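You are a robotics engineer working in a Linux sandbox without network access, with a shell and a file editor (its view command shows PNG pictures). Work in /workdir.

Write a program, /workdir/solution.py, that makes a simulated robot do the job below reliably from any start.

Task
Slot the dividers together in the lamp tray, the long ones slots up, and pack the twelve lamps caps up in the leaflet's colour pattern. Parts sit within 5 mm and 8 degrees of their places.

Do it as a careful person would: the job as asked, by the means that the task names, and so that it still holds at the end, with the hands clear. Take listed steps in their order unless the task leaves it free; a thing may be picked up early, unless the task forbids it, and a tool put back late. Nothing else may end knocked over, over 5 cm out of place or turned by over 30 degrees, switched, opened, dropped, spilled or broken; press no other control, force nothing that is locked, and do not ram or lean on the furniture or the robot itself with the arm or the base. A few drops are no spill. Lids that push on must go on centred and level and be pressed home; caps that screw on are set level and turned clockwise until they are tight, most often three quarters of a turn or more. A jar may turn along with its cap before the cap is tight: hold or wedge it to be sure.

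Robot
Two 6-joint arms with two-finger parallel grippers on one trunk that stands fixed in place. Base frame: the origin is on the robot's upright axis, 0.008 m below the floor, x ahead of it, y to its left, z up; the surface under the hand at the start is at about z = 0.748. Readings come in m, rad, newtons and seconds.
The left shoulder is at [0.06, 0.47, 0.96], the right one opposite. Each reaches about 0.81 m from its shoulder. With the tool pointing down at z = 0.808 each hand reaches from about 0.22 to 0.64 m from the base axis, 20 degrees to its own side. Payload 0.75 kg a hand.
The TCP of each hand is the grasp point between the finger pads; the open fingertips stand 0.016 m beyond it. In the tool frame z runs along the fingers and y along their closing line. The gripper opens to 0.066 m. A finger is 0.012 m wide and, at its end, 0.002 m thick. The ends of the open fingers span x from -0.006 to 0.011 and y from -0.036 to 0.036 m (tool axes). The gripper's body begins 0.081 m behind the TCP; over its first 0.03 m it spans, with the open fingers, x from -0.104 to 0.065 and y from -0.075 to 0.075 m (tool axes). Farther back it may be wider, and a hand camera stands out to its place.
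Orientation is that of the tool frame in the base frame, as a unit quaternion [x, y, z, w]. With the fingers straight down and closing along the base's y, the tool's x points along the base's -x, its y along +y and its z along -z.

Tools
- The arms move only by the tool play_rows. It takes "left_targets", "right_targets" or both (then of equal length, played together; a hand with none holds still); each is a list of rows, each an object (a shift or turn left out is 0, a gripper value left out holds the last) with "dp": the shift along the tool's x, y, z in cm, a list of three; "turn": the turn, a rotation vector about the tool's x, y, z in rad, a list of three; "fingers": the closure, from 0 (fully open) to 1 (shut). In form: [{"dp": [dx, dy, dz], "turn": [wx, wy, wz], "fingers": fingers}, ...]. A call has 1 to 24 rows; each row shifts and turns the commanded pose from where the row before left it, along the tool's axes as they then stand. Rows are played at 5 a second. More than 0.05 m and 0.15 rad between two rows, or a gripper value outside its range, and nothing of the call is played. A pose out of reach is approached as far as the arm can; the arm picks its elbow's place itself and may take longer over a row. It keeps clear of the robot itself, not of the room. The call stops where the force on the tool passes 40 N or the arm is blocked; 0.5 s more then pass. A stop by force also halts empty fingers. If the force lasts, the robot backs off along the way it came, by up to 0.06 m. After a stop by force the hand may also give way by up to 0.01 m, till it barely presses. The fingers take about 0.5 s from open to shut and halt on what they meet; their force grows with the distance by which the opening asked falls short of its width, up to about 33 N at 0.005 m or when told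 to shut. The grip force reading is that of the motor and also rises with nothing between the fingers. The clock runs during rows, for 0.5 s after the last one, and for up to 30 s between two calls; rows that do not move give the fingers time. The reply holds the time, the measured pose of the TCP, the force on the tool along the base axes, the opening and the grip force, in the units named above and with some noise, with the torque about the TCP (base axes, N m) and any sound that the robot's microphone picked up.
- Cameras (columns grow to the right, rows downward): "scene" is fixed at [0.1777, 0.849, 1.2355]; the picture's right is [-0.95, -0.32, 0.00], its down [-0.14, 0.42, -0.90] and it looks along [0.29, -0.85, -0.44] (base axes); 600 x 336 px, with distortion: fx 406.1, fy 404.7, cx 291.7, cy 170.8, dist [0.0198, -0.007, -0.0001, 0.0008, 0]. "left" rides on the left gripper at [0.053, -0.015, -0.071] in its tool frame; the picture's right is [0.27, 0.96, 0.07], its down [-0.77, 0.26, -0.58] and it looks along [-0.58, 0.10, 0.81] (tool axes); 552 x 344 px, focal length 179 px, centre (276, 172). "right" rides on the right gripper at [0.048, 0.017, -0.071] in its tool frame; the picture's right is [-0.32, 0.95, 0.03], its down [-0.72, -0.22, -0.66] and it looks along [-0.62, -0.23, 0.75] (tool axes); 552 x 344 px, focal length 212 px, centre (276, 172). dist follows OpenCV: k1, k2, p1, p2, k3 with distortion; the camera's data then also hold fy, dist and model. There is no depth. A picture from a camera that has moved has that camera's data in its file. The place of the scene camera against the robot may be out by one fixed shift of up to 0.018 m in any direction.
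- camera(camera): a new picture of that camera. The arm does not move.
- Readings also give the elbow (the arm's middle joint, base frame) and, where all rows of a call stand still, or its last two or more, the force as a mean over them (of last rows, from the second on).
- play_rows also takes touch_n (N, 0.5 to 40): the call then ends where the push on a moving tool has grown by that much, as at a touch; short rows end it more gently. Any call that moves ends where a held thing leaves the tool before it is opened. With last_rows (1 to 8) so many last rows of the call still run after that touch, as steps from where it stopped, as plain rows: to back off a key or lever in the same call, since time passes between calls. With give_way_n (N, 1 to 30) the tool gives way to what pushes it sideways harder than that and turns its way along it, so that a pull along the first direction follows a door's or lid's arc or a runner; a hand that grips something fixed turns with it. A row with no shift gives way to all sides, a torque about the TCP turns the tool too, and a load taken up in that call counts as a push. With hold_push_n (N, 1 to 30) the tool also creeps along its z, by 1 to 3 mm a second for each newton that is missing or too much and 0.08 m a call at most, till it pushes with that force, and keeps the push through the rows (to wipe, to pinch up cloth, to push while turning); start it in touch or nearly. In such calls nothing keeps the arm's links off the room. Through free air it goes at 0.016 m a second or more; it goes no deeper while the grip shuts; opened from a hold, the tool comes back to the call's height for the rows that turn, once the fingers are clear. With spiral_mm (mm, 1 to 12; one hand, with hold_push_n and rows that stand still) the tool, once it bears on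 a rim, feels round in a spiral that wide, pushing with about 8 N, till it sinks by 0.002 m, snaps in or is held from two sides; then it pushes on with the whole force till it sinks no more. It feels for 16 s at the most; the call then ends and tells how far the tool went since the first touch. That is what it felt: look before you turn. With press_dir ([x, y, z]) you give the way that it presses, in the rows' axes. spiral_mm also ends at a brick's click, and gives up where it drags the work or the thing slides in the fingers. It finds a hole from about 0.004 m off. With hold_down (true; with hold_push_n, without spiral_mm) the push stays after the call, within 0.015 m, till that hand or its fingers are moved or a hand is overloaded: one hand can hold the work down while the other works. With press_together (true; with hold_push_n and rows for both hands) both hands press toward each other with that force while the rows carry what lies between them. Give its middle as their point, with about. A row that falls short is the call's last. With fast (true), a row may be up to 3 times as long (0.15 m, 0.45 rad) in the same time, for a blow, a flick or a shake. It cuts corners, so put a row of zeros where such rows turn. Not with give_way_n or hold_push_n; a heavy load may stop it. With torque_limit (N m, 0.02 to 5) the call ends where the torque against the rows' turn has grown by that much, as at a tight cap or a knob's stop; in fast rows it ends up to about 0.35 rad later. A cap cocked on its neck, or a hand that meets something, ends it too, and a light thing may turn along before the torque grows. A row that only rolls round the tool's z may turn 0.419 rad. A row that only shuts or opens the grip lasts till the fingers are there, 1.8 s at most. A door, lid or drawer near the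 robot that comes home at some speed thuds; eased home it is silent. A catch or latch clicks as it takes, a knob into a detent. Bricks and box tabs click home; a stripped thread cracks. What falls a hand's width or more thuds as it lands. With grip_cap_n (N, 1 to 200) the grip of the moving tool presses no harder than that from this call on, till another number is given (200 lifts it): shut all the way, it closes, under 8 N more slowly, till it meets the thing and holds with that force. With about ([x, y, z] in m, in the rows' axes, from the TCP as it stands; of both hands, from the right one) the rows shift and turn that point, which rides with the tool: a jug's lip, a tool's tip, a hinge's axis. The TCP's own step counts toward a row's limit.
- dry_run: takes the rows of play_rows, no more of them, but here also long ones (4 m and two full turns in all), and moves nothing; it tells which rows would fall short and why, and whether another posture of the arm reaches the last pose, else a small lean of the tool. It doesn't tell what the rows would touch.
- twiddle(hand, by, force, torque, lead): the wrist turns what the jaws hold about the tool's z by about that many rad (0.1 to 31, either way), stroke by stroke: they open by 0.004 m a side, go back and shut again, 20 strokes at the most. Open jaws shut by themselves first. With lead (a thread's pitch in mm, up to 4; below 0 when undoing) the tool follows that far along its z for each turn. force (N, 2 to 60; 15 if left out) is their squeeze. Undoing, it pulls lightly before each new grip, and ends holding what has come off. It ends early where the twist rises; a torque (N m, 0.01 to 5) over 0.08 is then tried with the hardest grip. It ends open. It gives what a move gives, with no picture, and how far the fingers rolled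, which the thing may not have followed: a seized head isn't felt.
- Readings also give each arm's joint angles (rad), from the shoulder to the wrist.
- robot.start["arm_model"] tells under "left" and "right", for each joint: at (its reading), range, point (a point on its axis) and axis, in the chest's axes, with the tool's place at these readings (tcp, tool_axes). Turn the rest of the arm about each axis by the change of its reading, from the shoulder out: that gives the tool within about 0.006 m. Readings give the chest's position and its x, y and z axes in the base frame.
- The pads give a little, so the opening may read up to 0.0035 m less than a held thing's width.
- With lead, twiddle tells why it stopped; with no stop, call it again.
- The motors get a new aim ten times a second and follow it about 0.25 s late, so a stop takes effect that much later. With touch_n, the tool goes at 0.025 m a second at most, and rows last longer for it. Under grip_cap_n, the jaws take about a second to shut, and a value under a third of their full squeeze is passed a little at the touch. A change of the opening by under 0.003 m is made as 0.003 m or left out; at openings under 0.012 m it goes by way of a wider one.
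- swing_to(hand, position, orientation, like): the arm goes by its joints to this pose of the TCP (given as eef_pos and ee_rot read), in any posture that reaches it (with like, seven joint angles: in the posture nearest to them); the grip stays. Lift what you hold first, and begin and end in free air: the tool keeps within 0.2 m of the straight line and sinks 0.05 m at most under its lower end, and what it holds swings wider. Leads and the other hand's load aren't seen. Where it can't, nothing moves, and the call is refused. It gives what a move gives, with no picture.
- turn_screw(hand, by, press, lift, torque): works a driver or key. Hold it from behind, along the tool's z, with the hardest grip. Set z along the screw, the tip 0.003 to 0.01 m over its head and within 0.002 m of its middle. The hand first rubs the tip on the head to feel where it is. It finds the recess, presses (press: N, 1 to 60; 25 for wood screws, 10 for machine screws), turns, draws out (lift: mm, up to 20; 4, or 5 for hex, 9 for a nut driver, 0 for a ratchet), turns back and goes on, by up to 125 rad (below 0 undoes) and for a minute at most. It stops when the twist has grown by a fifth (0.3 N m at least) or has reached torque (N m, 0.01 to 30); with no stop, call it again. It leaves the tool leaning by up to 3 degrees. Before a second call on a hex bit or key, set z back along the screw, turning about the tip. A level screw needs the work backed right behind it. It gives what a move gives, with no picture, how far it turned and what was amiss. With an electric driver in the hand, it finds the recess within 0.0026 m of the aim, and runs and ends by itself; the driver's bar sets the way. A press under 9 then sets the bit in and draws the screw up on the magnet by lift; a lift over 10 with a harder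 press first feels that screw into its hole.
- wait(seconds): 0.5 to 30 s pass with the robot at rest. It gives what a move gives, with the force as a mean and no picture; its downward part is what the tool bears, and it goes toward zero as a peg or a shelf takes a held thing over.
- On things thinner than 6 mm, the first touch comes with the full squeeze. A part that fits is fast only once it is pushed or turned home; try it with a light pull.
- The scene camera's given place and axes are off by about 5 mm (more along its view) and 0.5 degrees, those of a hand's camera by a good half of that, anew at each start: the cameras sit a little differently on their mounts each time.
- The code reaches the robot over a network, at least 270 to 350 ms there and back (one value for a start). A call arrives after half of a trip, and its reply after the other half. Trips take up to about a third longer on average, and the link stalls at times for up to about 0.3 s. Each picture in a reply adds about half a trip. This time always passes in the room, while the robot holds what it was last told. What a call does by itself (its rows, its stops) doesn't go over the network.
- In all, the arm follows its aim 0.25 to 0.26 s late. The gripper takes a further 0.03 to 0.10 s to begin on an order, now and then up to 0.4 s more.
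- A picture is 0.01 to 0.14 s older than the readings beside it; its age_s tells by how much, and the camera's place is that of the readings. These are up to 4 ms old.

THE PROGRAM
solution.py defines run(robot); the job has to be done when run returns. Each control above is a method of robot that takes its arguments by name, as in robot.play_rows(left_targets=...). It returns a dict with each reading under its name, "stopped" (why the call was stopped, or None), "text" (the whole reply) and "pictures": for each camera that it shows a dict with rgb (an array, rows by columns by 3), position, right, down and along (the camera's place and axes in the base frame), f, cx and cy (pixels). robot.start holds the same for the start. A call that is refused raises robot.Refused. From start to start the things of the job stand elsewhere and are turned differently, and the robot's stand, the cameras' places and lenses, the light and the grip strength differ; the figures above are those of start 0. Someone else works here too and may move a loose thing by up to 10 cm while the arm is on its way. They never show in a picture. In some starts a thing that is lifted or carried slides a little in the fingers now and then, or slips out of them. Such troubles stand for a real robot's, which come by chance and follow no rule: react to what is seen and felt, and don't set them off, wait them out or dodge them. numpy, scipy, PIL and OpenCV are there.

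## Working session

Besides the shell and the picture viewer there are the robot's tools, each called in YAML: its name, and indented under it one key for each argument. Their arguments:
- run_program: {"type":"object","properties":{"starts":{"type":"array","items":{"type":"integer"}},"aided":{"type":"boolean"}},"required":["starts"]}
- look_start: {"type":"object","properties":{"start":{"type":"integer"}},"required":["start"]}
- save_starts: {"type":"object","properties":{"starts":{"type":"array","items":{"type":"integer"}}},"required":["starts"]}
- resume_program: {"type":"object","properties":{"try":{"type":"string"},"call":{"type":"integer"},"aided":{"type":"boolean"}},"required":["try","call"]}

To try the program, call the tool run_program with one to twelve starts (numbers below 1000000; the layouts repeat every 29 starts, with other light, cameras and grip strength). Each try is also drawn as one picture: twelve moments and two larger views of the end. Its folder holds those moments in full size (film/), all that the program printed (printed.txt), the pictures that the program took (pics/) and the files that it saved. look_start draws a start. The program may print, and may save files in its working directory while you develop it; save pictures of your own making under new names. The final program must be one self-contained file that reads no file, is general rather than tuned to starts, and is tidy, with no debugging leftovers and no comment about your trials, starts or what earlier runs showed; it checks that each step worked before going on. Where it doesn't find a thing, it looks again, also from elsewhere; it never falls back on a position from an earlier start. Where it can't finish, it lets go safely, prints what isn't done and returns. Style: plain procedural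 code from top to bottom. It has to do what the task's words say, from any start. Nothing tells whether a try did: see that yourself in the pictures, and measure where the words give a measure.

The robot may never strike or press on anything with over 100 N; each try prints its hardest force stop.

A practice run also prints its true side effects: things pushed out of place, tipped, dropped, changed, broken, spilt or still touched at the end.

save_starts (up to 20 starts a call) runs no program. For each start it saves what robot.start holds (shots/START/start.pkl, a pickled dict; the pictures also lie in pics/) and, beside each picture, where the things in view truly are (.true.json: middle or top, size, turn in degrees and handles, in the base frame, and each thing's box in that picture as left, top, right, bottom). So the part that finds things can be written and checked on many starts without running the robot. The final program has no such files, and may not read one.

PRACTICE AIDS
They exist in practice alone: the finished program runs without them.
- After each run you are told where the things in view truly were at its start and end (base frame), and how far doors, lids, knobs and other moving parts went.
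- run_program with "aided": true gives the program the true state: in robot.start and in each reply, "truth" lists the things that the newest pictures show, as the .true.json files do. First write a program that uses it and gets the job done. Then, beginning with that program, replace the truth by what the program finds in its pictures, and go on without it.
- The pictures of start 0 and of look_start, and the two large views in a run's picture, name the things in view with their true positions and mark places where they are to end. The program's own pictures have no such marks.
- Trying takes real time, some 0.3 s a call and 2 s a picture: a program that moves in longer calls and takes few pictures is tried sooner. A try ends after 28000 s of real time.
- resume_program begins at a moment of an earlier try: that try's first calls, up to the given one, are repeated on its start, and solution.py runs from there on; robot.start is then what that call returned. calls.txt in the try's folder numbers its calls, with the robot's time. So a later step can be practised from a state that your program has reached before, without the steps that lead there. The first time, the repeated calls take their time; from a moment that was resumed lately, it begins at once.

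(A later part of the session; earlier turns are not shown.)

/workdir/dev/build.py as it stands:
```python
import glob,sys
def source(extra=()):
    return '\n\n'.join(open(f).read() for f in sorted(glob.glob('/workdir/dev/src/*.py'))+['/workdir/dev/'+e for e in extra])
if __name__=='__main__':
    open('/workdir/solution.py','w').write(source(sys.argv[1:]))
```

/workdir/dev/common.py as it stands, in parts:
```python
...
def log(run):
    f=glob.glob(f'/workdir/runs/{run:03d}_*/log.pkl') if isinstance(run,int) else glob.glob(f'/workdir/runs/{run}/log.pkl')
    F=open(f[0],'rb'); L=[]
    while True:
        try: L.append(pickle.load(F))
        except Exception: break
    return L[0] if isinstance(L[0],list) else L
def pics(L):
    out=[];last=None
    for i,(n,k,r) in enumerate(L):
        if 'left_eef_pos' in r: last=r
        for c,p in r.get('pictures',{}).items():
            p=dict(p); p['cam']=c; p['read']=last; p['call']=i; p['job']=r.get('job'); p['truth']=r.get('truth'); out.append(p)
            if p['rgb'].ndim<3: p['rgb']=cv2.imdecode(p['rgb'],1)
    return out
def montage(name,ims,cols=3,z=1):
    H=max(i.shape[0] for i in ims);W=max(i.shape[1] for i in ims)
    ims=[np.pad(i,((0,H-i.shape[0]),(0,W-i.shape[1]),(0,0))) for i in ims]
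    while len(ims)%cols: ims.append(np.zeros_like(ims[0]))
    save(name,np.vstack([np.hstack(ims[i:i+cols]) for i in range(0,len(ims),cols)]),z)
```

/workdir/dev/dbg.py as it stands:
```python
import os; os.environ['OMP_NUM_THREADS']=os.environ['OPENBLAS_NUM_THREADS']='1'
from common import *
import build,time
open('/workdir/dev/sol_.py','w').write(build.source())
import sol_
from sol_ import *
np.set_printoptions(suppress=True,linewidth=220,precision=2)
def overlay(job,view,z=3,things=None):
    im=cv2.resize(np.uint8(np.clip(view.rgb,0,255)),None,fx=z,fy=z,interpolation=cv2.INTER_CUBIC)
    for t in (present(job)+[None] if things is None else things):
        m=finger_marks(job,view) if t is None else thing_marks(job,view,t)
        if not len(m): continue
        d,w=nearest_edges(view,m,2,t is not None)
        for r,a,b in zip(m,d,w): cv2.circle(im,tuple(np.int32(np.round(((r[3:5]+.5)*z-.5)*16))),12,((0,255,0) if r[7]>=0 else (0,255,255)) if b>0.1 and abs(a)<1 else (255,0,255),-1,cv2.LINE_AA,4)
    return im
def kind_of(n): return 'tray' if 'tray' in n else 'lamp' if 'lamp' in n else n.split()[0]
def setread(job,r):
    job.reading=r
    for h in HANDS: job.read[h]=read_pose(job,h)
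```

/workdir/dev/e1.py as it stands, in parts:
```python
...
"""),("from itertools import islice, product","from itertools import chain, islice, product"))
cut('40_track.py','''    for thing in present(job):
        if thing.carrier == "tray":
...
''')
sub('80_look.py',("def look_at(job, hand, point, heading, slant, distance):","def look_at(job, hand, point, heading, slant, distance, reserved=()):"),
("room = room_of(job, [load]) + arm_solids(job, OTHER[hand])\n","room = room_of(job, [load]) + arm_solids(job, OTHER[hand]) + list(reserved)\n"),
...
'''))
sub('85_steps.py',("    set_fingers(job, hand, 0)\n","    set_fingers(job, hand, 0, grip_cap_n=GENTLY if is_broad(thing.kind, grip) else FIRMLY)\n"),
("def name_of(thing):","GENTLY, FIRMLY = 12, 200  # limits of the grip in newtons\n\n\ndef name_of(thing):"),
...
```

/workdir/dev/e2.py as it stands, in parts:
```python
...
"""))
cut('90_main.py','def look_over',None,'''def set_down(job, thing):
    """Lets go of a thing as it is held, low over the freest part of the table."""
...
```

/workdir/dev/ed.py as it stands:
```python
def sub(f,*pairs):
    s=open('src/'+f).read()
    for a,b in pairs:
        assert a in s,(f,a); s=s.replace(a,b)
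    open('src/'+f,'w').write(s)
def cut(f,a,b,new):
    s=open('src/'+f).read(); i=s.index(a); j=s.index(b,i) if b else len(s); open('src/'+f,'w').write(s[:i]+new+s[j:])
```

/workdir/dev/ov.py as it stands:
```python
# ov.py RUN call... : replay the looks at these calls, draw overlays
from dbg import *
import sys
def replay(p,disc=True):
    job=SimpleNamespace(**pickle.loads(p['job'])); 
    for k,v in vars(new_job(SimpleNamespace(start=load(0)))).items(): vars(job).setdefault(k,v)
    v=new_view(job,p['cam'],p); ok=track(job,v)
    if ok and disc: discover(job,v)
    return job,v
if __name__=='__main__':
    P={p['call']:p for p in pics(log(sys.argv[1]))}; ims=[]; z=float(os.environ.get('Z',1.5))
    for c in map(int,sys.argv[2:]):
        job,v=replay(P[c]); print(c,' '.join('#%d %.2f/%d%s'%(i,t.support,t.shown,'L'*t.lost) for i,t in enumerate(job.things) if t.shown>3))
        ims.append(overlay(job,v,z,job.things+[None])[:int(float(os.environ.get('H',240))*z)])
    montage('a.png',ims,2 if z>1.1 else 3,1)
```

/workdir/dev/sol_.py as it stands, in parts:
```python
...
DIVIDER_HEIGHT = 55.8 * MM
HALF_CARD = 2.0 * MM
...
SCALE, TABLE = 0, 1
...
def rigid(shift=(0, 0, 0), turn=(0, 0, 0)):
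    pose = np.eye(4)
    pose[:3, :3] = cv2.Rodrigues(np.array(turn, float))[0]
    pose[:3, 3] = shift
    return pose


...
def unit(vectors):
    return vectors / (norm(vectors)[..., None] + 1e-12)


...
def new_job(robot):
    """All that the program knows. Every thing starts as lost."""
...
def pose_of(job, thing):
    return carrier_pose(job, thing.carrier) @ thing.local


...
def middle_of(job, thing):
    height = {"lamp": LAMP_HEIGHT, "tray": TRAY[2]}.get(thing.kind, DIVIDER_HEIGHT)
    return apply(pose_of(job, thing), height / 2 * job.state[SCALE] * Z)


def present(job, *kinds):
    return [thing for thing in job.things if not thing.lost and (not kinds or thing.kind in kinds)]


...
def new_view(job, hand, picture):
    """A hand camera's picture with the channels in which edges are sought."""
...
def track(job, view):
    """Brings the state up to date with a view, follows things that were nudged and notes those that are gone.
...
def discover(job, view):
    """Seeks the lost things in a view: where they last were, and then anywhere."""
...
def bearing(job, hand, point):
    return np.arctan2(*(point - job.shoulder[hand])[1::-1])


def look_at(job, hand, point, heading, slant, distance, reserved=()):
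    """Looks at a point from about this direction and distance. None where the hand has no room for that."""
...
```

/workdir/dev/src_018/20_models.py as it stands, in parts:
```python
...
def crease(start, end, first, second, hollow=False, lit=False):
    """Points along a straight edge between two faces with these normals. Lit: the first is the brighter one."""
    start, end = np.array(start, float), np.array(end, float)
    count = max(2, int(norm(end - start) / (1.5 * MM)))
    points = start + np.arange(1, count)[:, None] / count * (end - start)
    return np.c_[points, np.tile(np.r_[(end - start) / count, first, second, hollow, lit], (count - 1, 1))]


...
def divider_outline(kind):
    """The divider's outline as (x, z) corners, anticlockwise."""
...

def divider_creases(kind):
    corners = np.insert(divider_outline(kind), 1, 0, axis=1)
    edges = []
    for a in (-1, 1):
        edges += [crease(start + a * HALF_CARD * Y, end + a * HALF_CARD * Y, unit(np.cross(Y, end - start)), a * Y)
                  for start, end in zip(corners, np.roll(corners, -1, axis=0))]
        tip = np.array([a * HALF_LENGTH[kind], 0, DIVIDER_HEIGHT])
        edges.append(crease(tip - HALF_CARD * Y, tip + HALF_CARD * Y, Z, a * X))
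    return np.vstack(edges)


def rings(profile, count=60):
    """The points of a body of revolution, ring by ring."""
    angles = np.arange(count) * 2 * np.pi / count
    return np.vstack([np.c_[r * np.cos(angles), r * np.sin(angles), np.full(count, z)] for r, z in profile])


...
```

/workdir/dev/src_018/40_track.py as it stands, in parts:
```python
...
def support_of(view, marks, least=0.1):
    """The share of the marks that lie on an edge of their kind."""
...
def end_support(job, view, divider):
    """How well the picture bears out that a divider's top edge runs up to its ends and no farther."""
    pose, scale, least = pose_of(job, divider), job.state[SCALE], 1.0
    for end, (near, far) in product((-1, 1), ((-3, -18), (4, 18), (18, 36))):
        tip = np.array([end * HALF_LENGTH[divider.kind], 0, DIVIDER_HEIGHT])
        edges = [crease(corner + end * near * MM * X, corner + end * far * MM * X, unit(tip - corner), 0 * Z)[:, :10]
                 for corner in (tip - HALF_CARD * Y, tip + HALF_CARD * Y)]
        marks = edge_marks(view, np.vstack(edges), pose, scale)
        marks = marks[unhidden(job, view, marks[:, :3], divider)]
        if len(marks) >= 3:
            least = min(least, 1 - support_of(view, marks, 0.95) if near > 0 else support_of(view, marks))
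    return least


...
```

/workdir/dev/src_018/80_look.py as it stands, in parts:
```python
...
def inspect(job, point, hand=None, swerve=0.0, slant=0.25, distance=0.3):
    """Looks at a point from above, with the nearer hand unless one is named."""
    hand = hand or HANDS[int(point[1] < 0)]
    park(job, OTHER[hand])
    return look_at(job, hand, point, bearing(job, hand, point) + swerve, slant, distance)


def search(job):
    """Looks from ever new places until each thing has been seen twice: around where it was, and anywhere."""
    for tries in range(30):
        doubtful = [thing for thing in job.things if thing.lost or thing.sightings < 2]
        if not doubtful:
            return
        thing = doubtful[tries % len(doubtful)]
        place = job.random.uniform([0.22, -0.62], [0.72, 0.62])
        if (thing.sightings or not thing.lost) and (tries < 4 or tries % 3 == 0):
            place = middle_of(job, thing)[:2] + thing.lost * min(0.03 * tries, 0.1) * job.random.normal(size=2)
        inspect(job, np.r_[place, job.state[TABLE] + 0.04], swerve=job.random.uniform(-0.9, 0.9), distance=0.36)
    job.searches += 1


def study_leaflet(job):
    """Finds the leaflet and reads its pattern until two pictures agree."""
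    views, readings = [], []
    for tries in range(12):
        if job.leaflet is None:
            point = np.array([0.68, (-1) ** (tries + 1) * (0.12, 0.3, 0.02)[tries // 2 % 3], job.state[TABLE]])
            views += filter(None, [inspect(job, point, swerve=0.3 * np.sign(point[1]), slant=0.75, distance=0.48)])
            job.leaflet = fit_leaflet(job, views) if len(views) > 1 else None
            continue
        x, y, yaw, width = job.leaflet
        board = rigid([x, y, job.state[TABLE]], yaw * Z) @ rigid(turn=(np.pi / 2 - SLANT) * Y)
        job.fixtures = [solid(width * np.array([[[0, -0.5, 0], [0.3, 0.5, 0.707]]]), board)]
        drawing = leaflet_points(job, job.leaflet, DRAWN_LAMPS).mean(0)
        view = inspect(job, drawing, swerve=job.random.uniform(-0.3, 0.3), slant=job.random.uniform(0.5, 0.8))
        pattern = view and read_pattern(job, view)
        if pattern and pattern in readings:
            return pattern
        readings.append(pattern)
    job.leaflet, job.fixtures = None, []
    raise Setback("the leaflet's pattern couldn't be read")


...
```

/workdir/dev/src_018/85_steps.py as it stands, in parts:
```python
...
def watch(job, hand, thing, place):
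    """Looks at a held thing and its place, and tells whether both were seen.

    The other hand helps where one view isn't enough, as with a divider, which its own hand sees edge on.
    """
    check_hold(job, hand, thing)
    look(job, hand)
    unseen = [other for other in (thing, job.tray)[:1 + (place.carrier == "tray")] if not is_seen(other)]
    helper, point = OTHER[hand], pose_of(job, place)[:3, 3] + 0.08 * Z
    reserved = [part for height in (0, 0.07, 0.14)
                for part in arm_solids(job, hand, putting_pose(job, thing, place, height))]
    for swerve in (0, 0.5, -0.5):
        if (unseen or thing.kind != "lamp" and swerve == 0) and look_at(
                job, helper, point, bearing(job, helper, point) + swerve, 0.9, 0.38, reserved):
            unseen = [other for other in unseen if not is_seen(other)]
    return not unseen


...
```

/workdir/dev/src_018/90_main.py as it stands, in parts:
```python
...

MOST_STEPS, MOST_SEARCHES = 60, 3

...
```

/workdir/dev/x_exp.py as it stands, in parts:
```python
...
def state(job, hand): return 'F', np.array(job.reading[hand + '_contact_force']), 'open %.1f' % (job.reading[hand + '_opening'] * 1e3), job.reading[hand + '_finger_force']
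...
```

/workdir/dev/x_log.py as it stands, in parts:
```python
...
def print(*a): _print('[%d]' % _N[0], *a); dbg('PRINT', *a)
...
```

View /workdir/view/a.png

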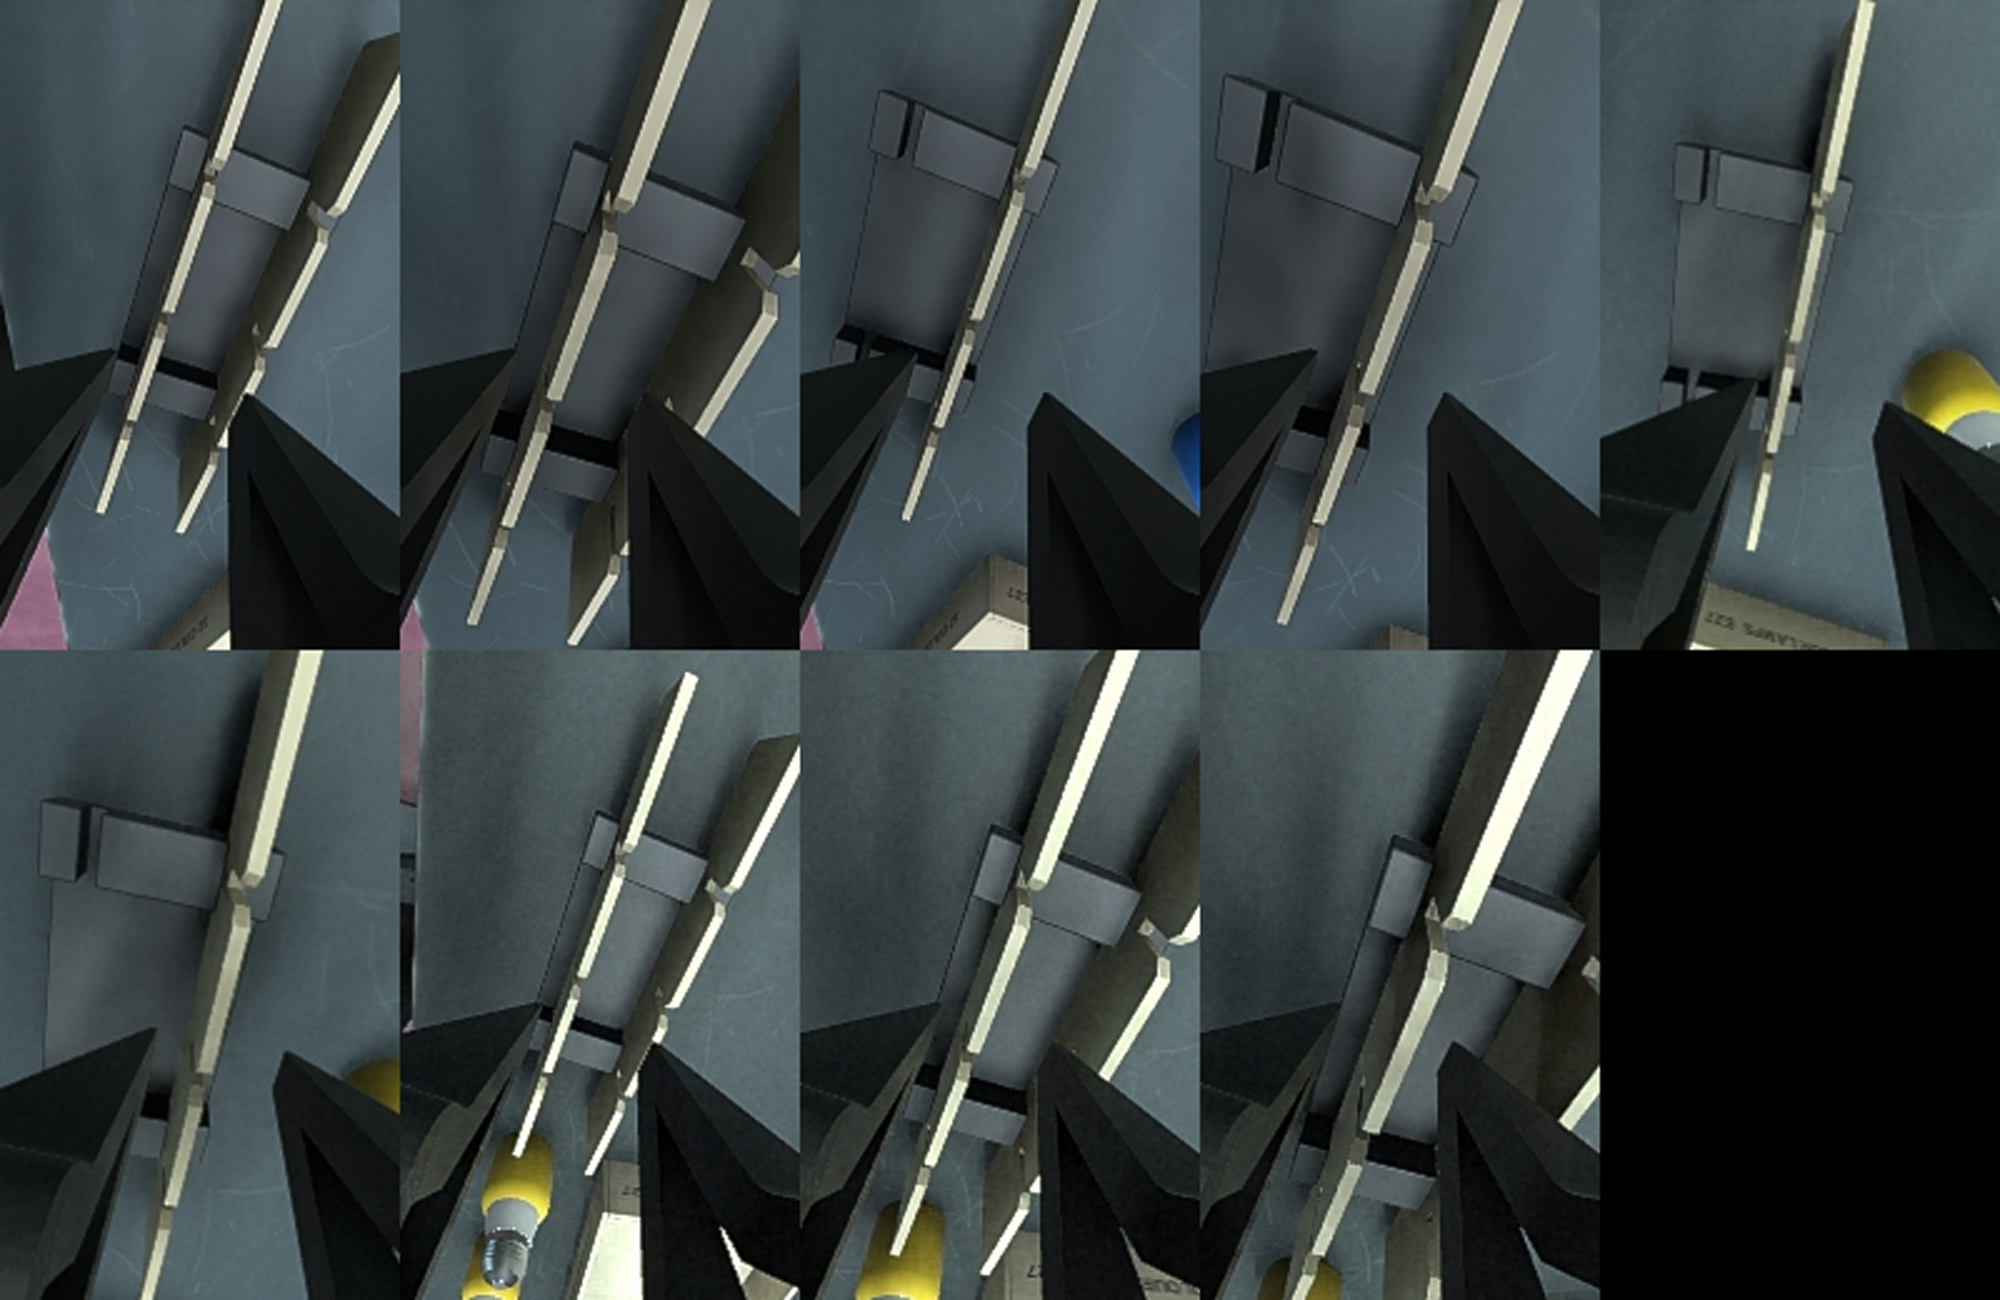

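```bash
cd /workdir/dev; python3 - <<'EOF'
from ed import *
cut('20_models.py','def divider_creases','def rings','''def divider_creases(kind):
    """The outline on both faces, and the ends of the top edges. These fix the length, so they count severalfold."""
    corners = np.insert(divider_outline(kind), 1, 0, axis=1)
    sides = list(zip(corners, np.roll(corners, -1, axis=0)))
    edges = [crease(start + a * HALF_CARD * Y, end + a * HALF_CARD * Y, unit(np.cross(Y, end - start)), a * Y)
             for a in (-1, 1) for start, end in sides]
    edges += [crease(tip - HALF_CARD * Y, tip + HALF_CARD * Y, Z, outward).repeat(4, axis=0)
              for start, end in sides if start[2] == end[2] == DIVIDER_HEIGHT
              for tip, outward in ((start, X), (end, -X))]
    return np.vstack(edges)


''')
EOF
python3 reopen.py '018*' > /tmp/a.txt & sleep 3; cd /workdir/dev; LOOSE=2 python3 reopen.py '018*' > /tmp/b.txt; wait; cat /tmp/a.txt /tmp/b.txt
```

```text
018_start66 [0.  0.7 0.1 0.6 0.2 0.1] [-0.1 -2.2  0.8  1.2  0.9  0.8] [0.87 0.87 0.76 0.99 1.   0.99]
018_start67 [ 0.   0.4  0.3  0.2 -0. ] [0.  0.5 0.8 0.3 0.8] [0.93 0.85 0.92 0.89 0.94]
018_start68 [ 0.7 -0.6 -0.2 -0.8  1.1] [1.  0.3 0.9 0.5 0.9] [0.93 0.9  0.95 0.97 0.99]
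018_start69 [ 0.6  0.1 -0.5 -0.2 -0.3] [ 0.2 -0.1  0.7  0.   0.3] [0.86 0.76 0.89 0.99 0.97]
018_start70 [-0.   0.5 -0.3  0.2  0.3] [-0.3 -1.2 -1.5 -0.7 -0.3] [0.86 0.91 0.88 0.99 0.99]
018_start71 [-0.2 -0.  -2.  -1.3 -1.4] [ 0.3 -0.  -0.2  0.2  0.1] [0.96 0.94 0.97 0.9  0.99]
018_start72 [ 0.1  1.3 -0.1 -0.1 -0.7 -0.4] [-1.2 -0.4  0.3 -0.4 -0.7  0.2] [0.87 0.73 0.88 0.97 0.98 0.99]
018_start73 [-0.1 -0.6  0.   0.1 -0.8] [-0.6 -1.4 -0.7  0.2  0. ] [0.82 0.89 0.99 0.95 0.98]
018_start74 [0.1 0.9 0.4 0.5 0.2] [-0.5 -0.4  0.7 -0.1 -0.2] [0.86 0.92 1.   0.92 0.97]
018_start75 [-0.6  1.5  1.8  0.3  0.1] [0.5 0.8 0.7 0.2 1.4] [0.72 0.56 0.99 0.98 0.98]
rms [0.67 0.53 0.73 0.92]
018_start66 [0.1 0.8 0.1 0.6 0.3 0.1] [-0.3 -2.1  0.9  1.2  0.9  0.8] [0.84 0.87 0.77 0.99 1.   0.99]
018_start67 [0.  0.4 0.3 0.2 0.1] [0.1 0.5 0.8 0.2 0.8] [0.93 0.85 0.91 0.89 0.96]
018_start68 [ 0.7 -0.6 -0.2 -0.8  1.1] [1.  0.3 0.9 0.5 0.9] [0.93 0.9  0.96 0.97 0.99]
018_start69 [ 0.6  0.1 -0.5 -0.2 -0.3] [ 0.2 -0.1  0.7 -0.   0.2] [0.86 0.76 0.89 0.99 0.97]
018_start70 [-0.   0.4  0.   0.3  0.3] [-0.4 -1.2 -0.6 -0.6 -0.3] [0.86 0.91 0.79 0.99 0.98]
018_start71 [-0.1 -0.  -2.2 -1.3 -1.4] [ 0.3 -0.  -0.3  0.2  0.1] [0.96 0.94 0.97 0.89 0.99]
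018_start72 [ 0.1  1.3 -0.7 -0.1 -0.7 -0.3] [-1.2 -0.4  0.6 -0.4 -0.7  0.2] [0.87 0.75 0.88 0.97 0.97 0.99]
018_start73 [-0.1 -0.7  0.   0.2 -0.6] [-0.7 -1.5 -0.7  0.2 -0.1] [0.8  0.89 0.99 0.95 0.98]
018_start74 [0.1 0.9 0.4 0.5 0.2] [-0.5 -0.4  0.7 -0.1 -0.2] [0.86 0.92 1.   0.92 0.97]
018_start75 [-0.6  1.4  2.   0.3  0.4] [0.5 0.8 0.7 0.1 1.6] [0.73 0.56 0.98 0.96 0.98]
rms [0.69 0.55 0.72 0.92]
```

```bash
cd /workdir/dev; python3 - <<'EOF'
from ed import *
sub('85_steps.py',('''    for swerve in (0, 0.5, -0.5):
        if (unseen or thing.kind != "lamp" and swerve == 0) and look_at(
                job, helper, point, bearing(job, helper, point) + swerve, 0.9, 0.38, reserved):
''','''    headings = list(bearing(job, helper, point) + np.array([0, 0.5, -0.5]))
    if thing.kind != "lamp":  # A view of its face comes first.
        headings.sort(key=lambda heading: -min(abs((rigid(turn=-heading * Z) @ pose_of(job, thing))[0, 1]), 0.6))
    for tries, heading in enumerate(headings):
        if (unseen or thing.kind != "lamp" and tries == 0) and look_at(job, helper, point, heading, 0.9, 0.38, reserved):
'''))
sub('90_main.py',('MOST_STEPS, MOST_SEARCHES = 60, 3','MOST_STEPS, MOST_SEARCHES = 80, 3'))
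EOF
python3 tsurvey.py 018_start6{6,7,8,9} 018_start70 > /tmp/a.txt & sleep 3; cd /workdir/dev; python3 tsurvey.py 018_start7{1,2,3,4,5} > /tmp/b.txt; wait; cat /tmp/a.txt /tmp/b.txt; for f in ../runs/018*/out.txt; do head -14 $f | awk '{printf "%s ", $10}'; echo; done
```

```text
018_start66 18s 1039 123a 123a 123b 123b 123b 123b 123c 123c 123c 123c 123c 123c 123c | mean [3.28 2.12 0.28] res 0.8 scale 0.933/0.937 min sight 2
018_start67 28s 1215 1216 1217 1217 1217 1217 1219 123b 123c 123c 123c 123c 123c 123c | mean [ 1.56 -1.56 -0.07] res 1.4 scale 0.936/0.941 min sight 2
018_start68 49s 1008 1108 1108 110a 110b 120b 120c 122c 122c 122c 122c 123c 123c 123c | mean [-3.13  3.    3.37] res 33.2 scale 1.015/1.023 min sight 2
018_start69 28s 1008 1209 120a 120b 120c 120c 123c 123c 123c 123c 123c 123c 123c 123c | mean [2.66 0.01 1.99] res 1.3 scale 0.943/0.946 min sight 2
018_start70 42s 1106 1208 1208 120a 120a 120a 120b 122c 122c 122c 122c 113c 123c 123c | mean [ 1.04 -0.25  3.38] res 1.6 scale 0.920/0.923 min sight 0
018_start71 42s 1007 1208 1208 120a 120a 120a 120b 113c 113c 113c 113c 113c 123c 123c | mean [ 8.1  10.63  2.49] res 1.8 scale 1.050/1.054 min sight 0
018_start72 30s 1009 1209 120c 120c 121c 121c 123c 123c 123c 123c 123c 123c 123c 123c | mean [-0.42  0.26 -0.53] res 1.1 scale 0.952/0.955 min sight 1
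018_start73 35s 1106 1208 1208 1209 1209 1209 120b 122c 122c 123c 123c 123c 123c 123c | mean [-1.   -0.8  -0.13] res 1.3 scale 1.035/1.041 min sight 2
018_start74 30s 1017 1219 1219 121a 121a 121a 121c 123c 123c 123c 123c 123c 123c 123c | mean [ 1.84 -3.68  0.28] res 0.7 scale 1.007/1.014 min sight 2
018_start75 18s 1036 1239 1239 123a 123a 123a 123c 123c 123c 123c 123c 123c 123c 123c | mean [-4.3   3.18 -1.39] res 0.9 scale 0.933/0.937 min sight 2
1039 123a 123a 123b 123b 123b 123b 123c 123c 123c 123c 123c 123c 123c 
1215 1216 1217 1217 1217 1217 1219 123b 123c 123c 123c 123c 123c 123c 
1008 1108 1108 110a 110b 110b 110c 112c 112c 112c 112c 113c 113c 113c 
1018 1219 121a 121a 121b 121b 123c 123c 123c 123c 123c 123c 123c 123c 
1106 1208 1208 120a 120a 120a 120b 122c 122c 122c 122c 113c 123c 123c 
1007 1208 1208 120a 120a 120a 120b 113c 113c 113c 113c 113c 123c 123c 
1009 1209 120c 120c 121c 121c 123c 123c 123c 123c 123c 123c 123c 123c 
1106 1208 1208 1209 1209 1209 120b 122c 122c 123c 123c 123c 123c 123c 
1017 1219 1219 121a 121a 121a 121c 123c 123c 123c 123c 123c 123c 123c 
1036 1239 1239 123a 123a 123a 123c 123c 123c 123c 123c 123c 123c 123c 
```

```bash
cd /workdir/dev; awk -F'[][ ]' '$2<=84' ../runs/018_start68/out.txt | cut -c1-160; cat > /tmp/t.py <<'EOF'
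import sys; sys.path.insert(0,'/workdir/dev')
from dbg import *
name=sys.argv[1]; L=log(name); job=new_job(SimpleNamespace(start=L[0][2])); P=pics(L); ims=[]
T=[t for t in L[0][2]['truth'] if 'long' in t['name']]; print([(t['centre'],t['yaw']) for t in T])
for i,p in list(enumerate(P))[1:int(sys.argv[2])]:
    setread(job,p['read']); v=new_view(job,p['cam'],p); ok=track(job,v)
    if i>2 and ok: discover(job,v)
    if i>2:
        print(p['call'],[(np.round(middle_of(job,t)*1e3).tolist(),'%.2f/%d'%(t.support,t.shown),t.sightings,t.lost) for t in job.things[1:3]])
        if max(t.shown for t in job.things[1:3])>10: ims.append(overlay(job,v,1.2))
montage('a.png',ims[:9],3,1)
EOF
python3 /tmp/t.py 018_start68 22
```

```text
[5 7]   look l look_at 7.4s o65.9 tray 0.99/437 1008
[7 18]   look l look_at 4.7s o65.9 tray 0.96/316 1108
[9 26]   look l look_at 4.6s o65.9 tray 0.00/0 1108
[11 34]   look l look_at 4.9s o65.9 tray 1.00/216 110a
[13 42]   look l look_at 5.0s o65.9 tray 0.95/221 110b
[15 51]   look l look_at 5.1s o65.9 tray 0.85/97 110b
[18 64]   look r look_at 5.4s o65.9 tray 0.97/282 110c
[20 73]   look r look_at 5.2s o65.9 tray 0.86/205 112c
[22 81]   look r look_at 4.6s o65.9 tray 0.00/0 112c
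[24 90]   look r look_at 4.9s o65.9 tray 1.00/62 112c
[26 98]   look r look_at 4.6s o65.9 tray 0.79/103 112c
[28 106]   look r look_at 4.7s o65.9 tray 0.95/55 113c
[30 115]   look r look_at 3.0s o65.9 tray 0.89/204 113c
[32 120]   look r look_at 3.0s o65.9 tray 0.87/119 113c
[34 127]   look r look_at 2.7s o65.9 tray 0.94/95 113c
[36 133]   look r look_at 2.3s o65.9 tray 0.00/0 113c
[38 139]   look r look_at 2.2s o65.9 tray 0.00/0 113c
[41 149]   look l look_at 3.0s o65.9 tray 0.99/361 113c
[44 159]   look r look_at 2.2s o65.9 tray 0.00/0 113c
[47 167]   look l look_at 3.1s o65.9 tray 0.96/223 113c
[49 175]   look l look_at 2.3s o65.9 tray 0.00/0 113c
[52 184]   look r look_at 2.8s o65.9 tray 0.97/276 113c
[55 193]   look l look_at 2.8s o65.9 tray 1.00/54 123c
[58 202]   look r look_at 0.6s o65.9 tray 0.95/83 123c
[61 207]   look l look_at 0.6s o65.9 tray 0.98/59 123c
[64 214]   look r look_at 0.8s o65.9 tray 0.90/150 123c
[66 219]   look r look_at 0.4s o65.9 tray 0.00/0 123c
[69 227]   look l look_at 0.5s o65.9 tray 1.00/61 123c
[72 235]   look r look_at 0.3s o65.9 tray 0.00/0 123c
[74 238]   look r look_at 0.3s o65.9 tray 0.00/0 123c
[74 238] MOVE long divider #1 left  margin 9.0 tilt -0 [363.7 421.6 790.7] [430.2  76.4 789.9]
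[77 247]   look l take 0.3s o28.1 tray 0.00/0 it 0.99/118 tilt 0.1 pad [-20.5  -1.1 142.1] ang 0.0 | true [ 3.6 -2.  -3.4] 0
[79 250]   look l close_in 0.3s o28.1 tray 0.00/0 it 1.00/135 tilt 0.1 pad [-21.   -2.1  78.9] ang 0.2 | true [ 3.5 -2.1 -3.4] 0
[81 253]   look l close_in 0.3s o28.1 tray 0.00/0 it 1.00/138 tilt 0.2 pad [-18.6  -0.9  45.1] ang -0.1 | true [ 3.5 -2.4 -3.4] 0
[83 257]    settle 2 [-1.2 -1.5 -2.5] -> [ 0.1  0.4 -0.8]
[([0.37, 0.437, 0.765], -98.0), ([0.412, 0.431, 0.765], -98.0)]
5 [([0.0, 0.0, 770.0], '0.00/0', 0, True), ([0.0, 0.0, 770.0], '0.00/0', 0, True)]
7 [([366.0, 439.0, 771.0], '0.95/80', 0, False), ([0.0, 0.0, 766.0], '0.00/0', 0, True)]
9 [([368.0, 441.0, 769.0], '1.00/33', 1, False), ([0.0, 0.0, 764.0], '0.00/0', 0, True)]
11 [([368.0, 441.0, 768.0], '0.00/0', 1, False), ([0.0, 0.0, 764.0], '0.00/0', 0, True)]
13 [([368.0, 441.0, 769.0], '0.00/0', 1, False), ([0.0, 0.0, 765.0], '0.00/0', 0, True)]
15 [([368.0, 440.0, 769.0], '0.95/105', 2, False), ([402.0, 376.0, 770.0], '0.75/111', 0, False)]
18 [([369.0, 439.0, 768.0], '0.97/16', 3, False), ([402.0, 374.0, 769.0], '0.15/3', 0, False)]
20 [([368.0, 438.0, 768.0], '0.00/0', 3, False), ([402.0, 374.0, 769.0], '0.00/0', 0, False)]
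22 [([369.0, 438.0, 768.0], '0.00/0', 3, False), ([403.0, 374.0, 769.0], '0.00/0', 0, False)]
24 [([369.0, 438.0, 768.0], '0.00/0', 3, False), ([403.0, 374.0, 769.0], '0.00/0', 0, False)]
26 [([369.0, 438.0, 768.0], '0.00/0', 3, False), ([403.0, 374.0, 769.0], '0.72/15', 1, False)]
28 [([368.0, 439.0, 768.0], '0.00/0', 3, False), ([402.0, 374.0, 769.0], '0.00/0', 1, False)]
30 [([368.0, 439.0, 768.0], '0.92/28', 4, False), ([402.0, 374.0, 769.0], '0.80/28', 2, False)]
32 [([368.0, 439.0, 768.0], '0.00/0', 4, False), ([402.0, 375.0, 769.0], '0.00/0', 2, False)]
34 [([368.0, 439.0, 768.0], '0.00/0', 4, False), ([402.0, 374.0, 769.0], '0.00/0', 2, False)]
36 [([368.0, 439.0, 768.0], '0.00/0', 4, False), ([402.0, 374.0, 769.0], '0.00/0', 2, False)]
38 [([368.0, 439.0, 768.0], '0.00/0', 4, False), ([402.0, 374.0, 769.0], '0.00/0', 2, False)]
41 [([368.0, 439.0, 768.0], '0.00/0', 4, False), ([402.0, 374.0, 769.0], '0.00/20', 2, True)]
44 [([368.0, 439.0, 768.0], '0.00/0', 4, False), ([402.0, 374.0, 769.0], '0.00/20', 2, True)]
```

View /workdir/view/a.png

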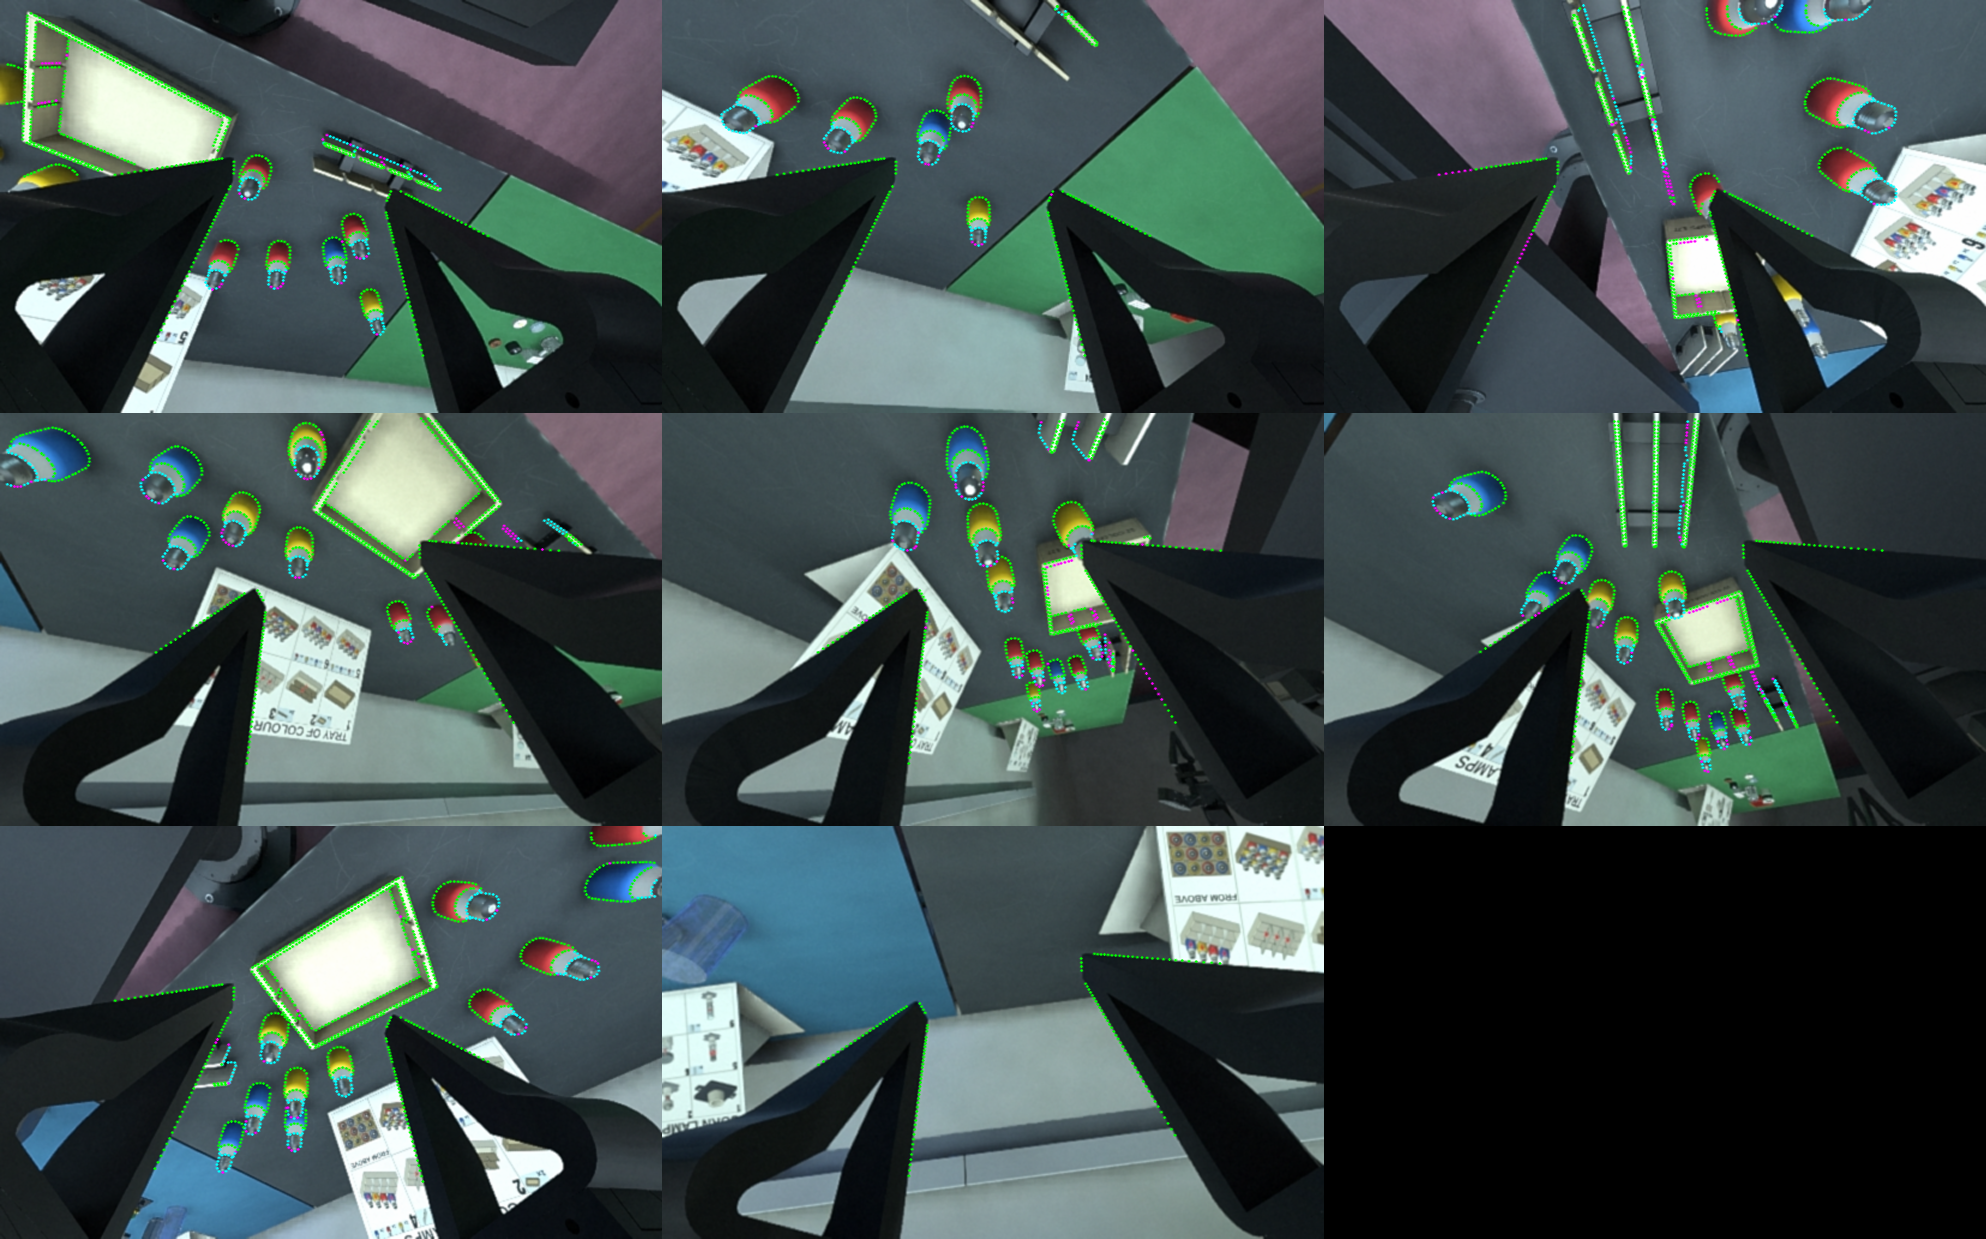

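```bash
cd /workdir/dev; python3 - <<'EOF'
from ed import *
sub('40_track.py',('if near > 0 else support_of(view, marks))','if near > 0 else support_of(view, marks, 0.6))'))
cut('80_look.py','def search','def study_leaflet','''def search(job):
    """Looks from ever new places until each thing has been seen twice: where it or its like was, and anywhere."""
    for tries in range(30):
        doubtful = [thing for thing in job.things if thing.lost or thing.sightings < 2]
        if not doubtful:
            return
        thing = doubtful[tries % len(doubtful)]
        leads = [thing] if thing.sightings or not thing.lost else present(job, thing.kind)
        place = job.random.uniform([0.22, -0.62], [0.72, 0.62])
        if leads and (tries < 4 or tries % 3 == 0):
            place = middle_of(job, leads[job.random.integers(len(leads))])[:2]
            place += thing.lost * min(0.03 * tries, 0.1) * job.random.normal(size=2)
        inspect(job, np.r_[place, job.state[TABLE] + 0.04], swerve=job.random.uniform(-0.9, 0.9), distance=0.36)
    job.searches += 1


''')
EOF
python3 tsurvey.py 018_start6{6,7,8,9} 018_start70 017_start{31,59,61,64} 012_start{35,38,42,44} > /tmp/a.txt & sleep 3; cd /workdir/dev; python3 tsurvey.py 018_start7{1,2,3,4,5} 016_start{58,62,63,65} 012_start{49,51,55} > /tmp/b.txt; wait; cat /tmp/a.txt /tmp/b.txt
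```

```text
018_start66 17s 1039 123a 123a 123b 123b 123b 123b 123c 123c 123c 123c 123c 123c 123c | mean [3.28 2.12 0.28] res 0.8 scale 0.933/0.937 min sight 2
018_start67 30s 1215 1216 1217 1217 1217 1217 1219 123b 123c 123c 123c 123c 123c 123c | mean [ 1.56 -1.56 -0.07] res 1.4 scale 0.936/0.941 min sight 2
018_start68 68s 1008 1108 1108 110a 110b 110b 110c 112c 112c 112c 112c 113c 113c 113c | mean [-3.31  3.49  3.38] res 33.2 scale 1.015/1.023 min sight 0
018_start69 31s 1008 1209 120a 120b 120c 120c 123c 123c 123c 123c 123c 123c 123c 123c | mean [2.66 0.01 1.99] res 1.3 scale 0.943/0.946 min sight 2
018_start70 47s 1106 1208 1208 120a 120a 120a 120b 122c 122c 122c 122c 113c 123c 123c | mean [ 1.04 -0.25  3.38] res 1.6 scale 0.920/0.923 min sight 0
017_start31 33s 1017 1219 1219 121a 121a 121a 121b 123c 123c 123c 123c 123c 123c 123c | mean [-3.62 -8.9   2.23] res 1.4 scale 0.952/0.955 min sight 2
017_start59 45s 1006 1207 1207 120b 120b 120b 120b 122c 122c 122c 122c 122c 123c 123c | mean [1.8  1.22 1.5 ] res 1.0 scale 1.067/1.072 min sight 1
017_start61 34s 1007 1208 1209 1209 1209 1209 122c 123c 123c 123c 123c 123c 123c 123c | mean [-2.63 -2.69  2.25] res 1.4 scale 1.003/1.009 min sight 2
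017_start64 54s 1019 1219 1219 121a 122a 122a 122b 122c 122c 122c 122c 122c 123c 123c | mean [3.48 9.64 1.99] res 1.9 scale 1.064/1.072 min sight 1
012_start35 37s 1205 121b 121c 121c 121c 121c 121c 123c 123c 123c 123c 123c 123c 123c | mean [ 6.19 13.88  2.02] res 1.1 scale 1.067/1.072 min sight 2
012_start38 31s 0003 1219 121b 121b 121b 121b 121b 123c 123c 123c 123c 123c 123c 123c | mean [ 1.56 -1.39 -0.97] res 1.3 scale 0.937/0.941 min sight 2
012_start42 58s 0003 1108 110b 110b 110b 110b 110b 112c 122c 122c 122c 122c 122c 122c | mean [11.09  9.35  1.76] res 48.7 scale 1.050/1.054 min sight 0
012_start44 34s 1103 1226 122b 122b 122b 122b 122b 123c 123c 123c 123c 123c 123c 123c | mean [-1.8  -2.23 -0.45] res 1.1 scale 1.035/1.041 min sight 1
018_start71 44s 1007 1208 1208 120a 120a 120a 120b 113c 113c 113c 113c 113c 123c 123c | mean [ 8.1  10.63  2.49] res 1.8 scale 1.050/1.054 min sight 0
018_start72 31s 1009 1209 120c 120c 121c 121c 123c 123c 123c 123c 123c 123c 123c 123c | mean [-0.42  0.26 -0.53] res 1.1 scale 0.952/0.955 min sight 1
018_start73 39s 1106 1208 1208 1209 1209 1209 120b 122c 122c 123c 123c 123c 123c 123c | mean [-1.   -0.8  -0.13] res 1.3 scale 1.035/1.041 min sight 2
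018_start74 34s 1017 1219 1219 121a 121a 121a 121c 123c 123c 123c 123c 123c 123c 123c | mean [ 1.84 -3.68  0.28] res 0.7 scale 1.007/1.014 min sight 2
018_start75 18s 1036 1239 1239 123a 123a 123a 123c 123c 123c 123c 123c 123c 123c 123c | mean [-4.3   3.18 -1.39] res 0.9 scale 0.933/0.937 min sight 2
016_start58 37s 1028 122a 122a 122b 122b 122b 122c 123c 123c 123c 123c 123c 123c 123c | mean [ 7.72 -9.52 -0.06] res 1.1 scale 0.953/0.955 min sight 2
016_start62 32s 1009 120b 120b 120c 120c 120c 120c 123c 123c 123c 123c 123c 123c 123c | mean [3.   3.82 2.12] res 0.8 scale 0.941/0.946 min sight 2
016_start63 42s 1028 1229 1229 122c 122c 122c 122c 122c 122c 122c 123c 123c 123c 123c | mean [-3.32  0.67  2.1 ] res 1.3 scale 0.937/0.946 min sight 2
016_start65 44s 1007 1208 1209 1209 1209 1209 122c 122c 122c 122c 122c 123c 123c 123c | mean [-10.84  -8.14  -0.56] res 1.1 scale 0.947/0.950 min sight 2
012_start49 34s 1103 1209 120a 120a 120a 120a 120a 123c 123c 123c 123c 123c 123c 123c | mean [-3.24 -4.58  0.74] res 1.1 scale 1.075/1.081 min sight 1
012_start51 37s 1002 1205 1209 1209 1209 1209 1209 122c 123c 123c 123c 123c 123c 123c | mean [ 4.25 -3.8   2.48] res 1.2 scale 1.074/1.077 min sight 1
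012_start55 24s 1203 1238 123b 123b 123b 123b 123b 123b 123c 123c 123c 123c 123c 123c | mean [ 3.91  4.52 -0.9 ] res 1.4 scale 0.973/0.977 min sight 2
```

```bash
cd /workdir/dev; python3 build.py x_log.py; python3 -c "import ast;ast.parse(open('/workdir/solution.py').read())"; df -h /workdir | tail -1
```

```text
/dev/vda        252G  5.8G   76G   8% /
```

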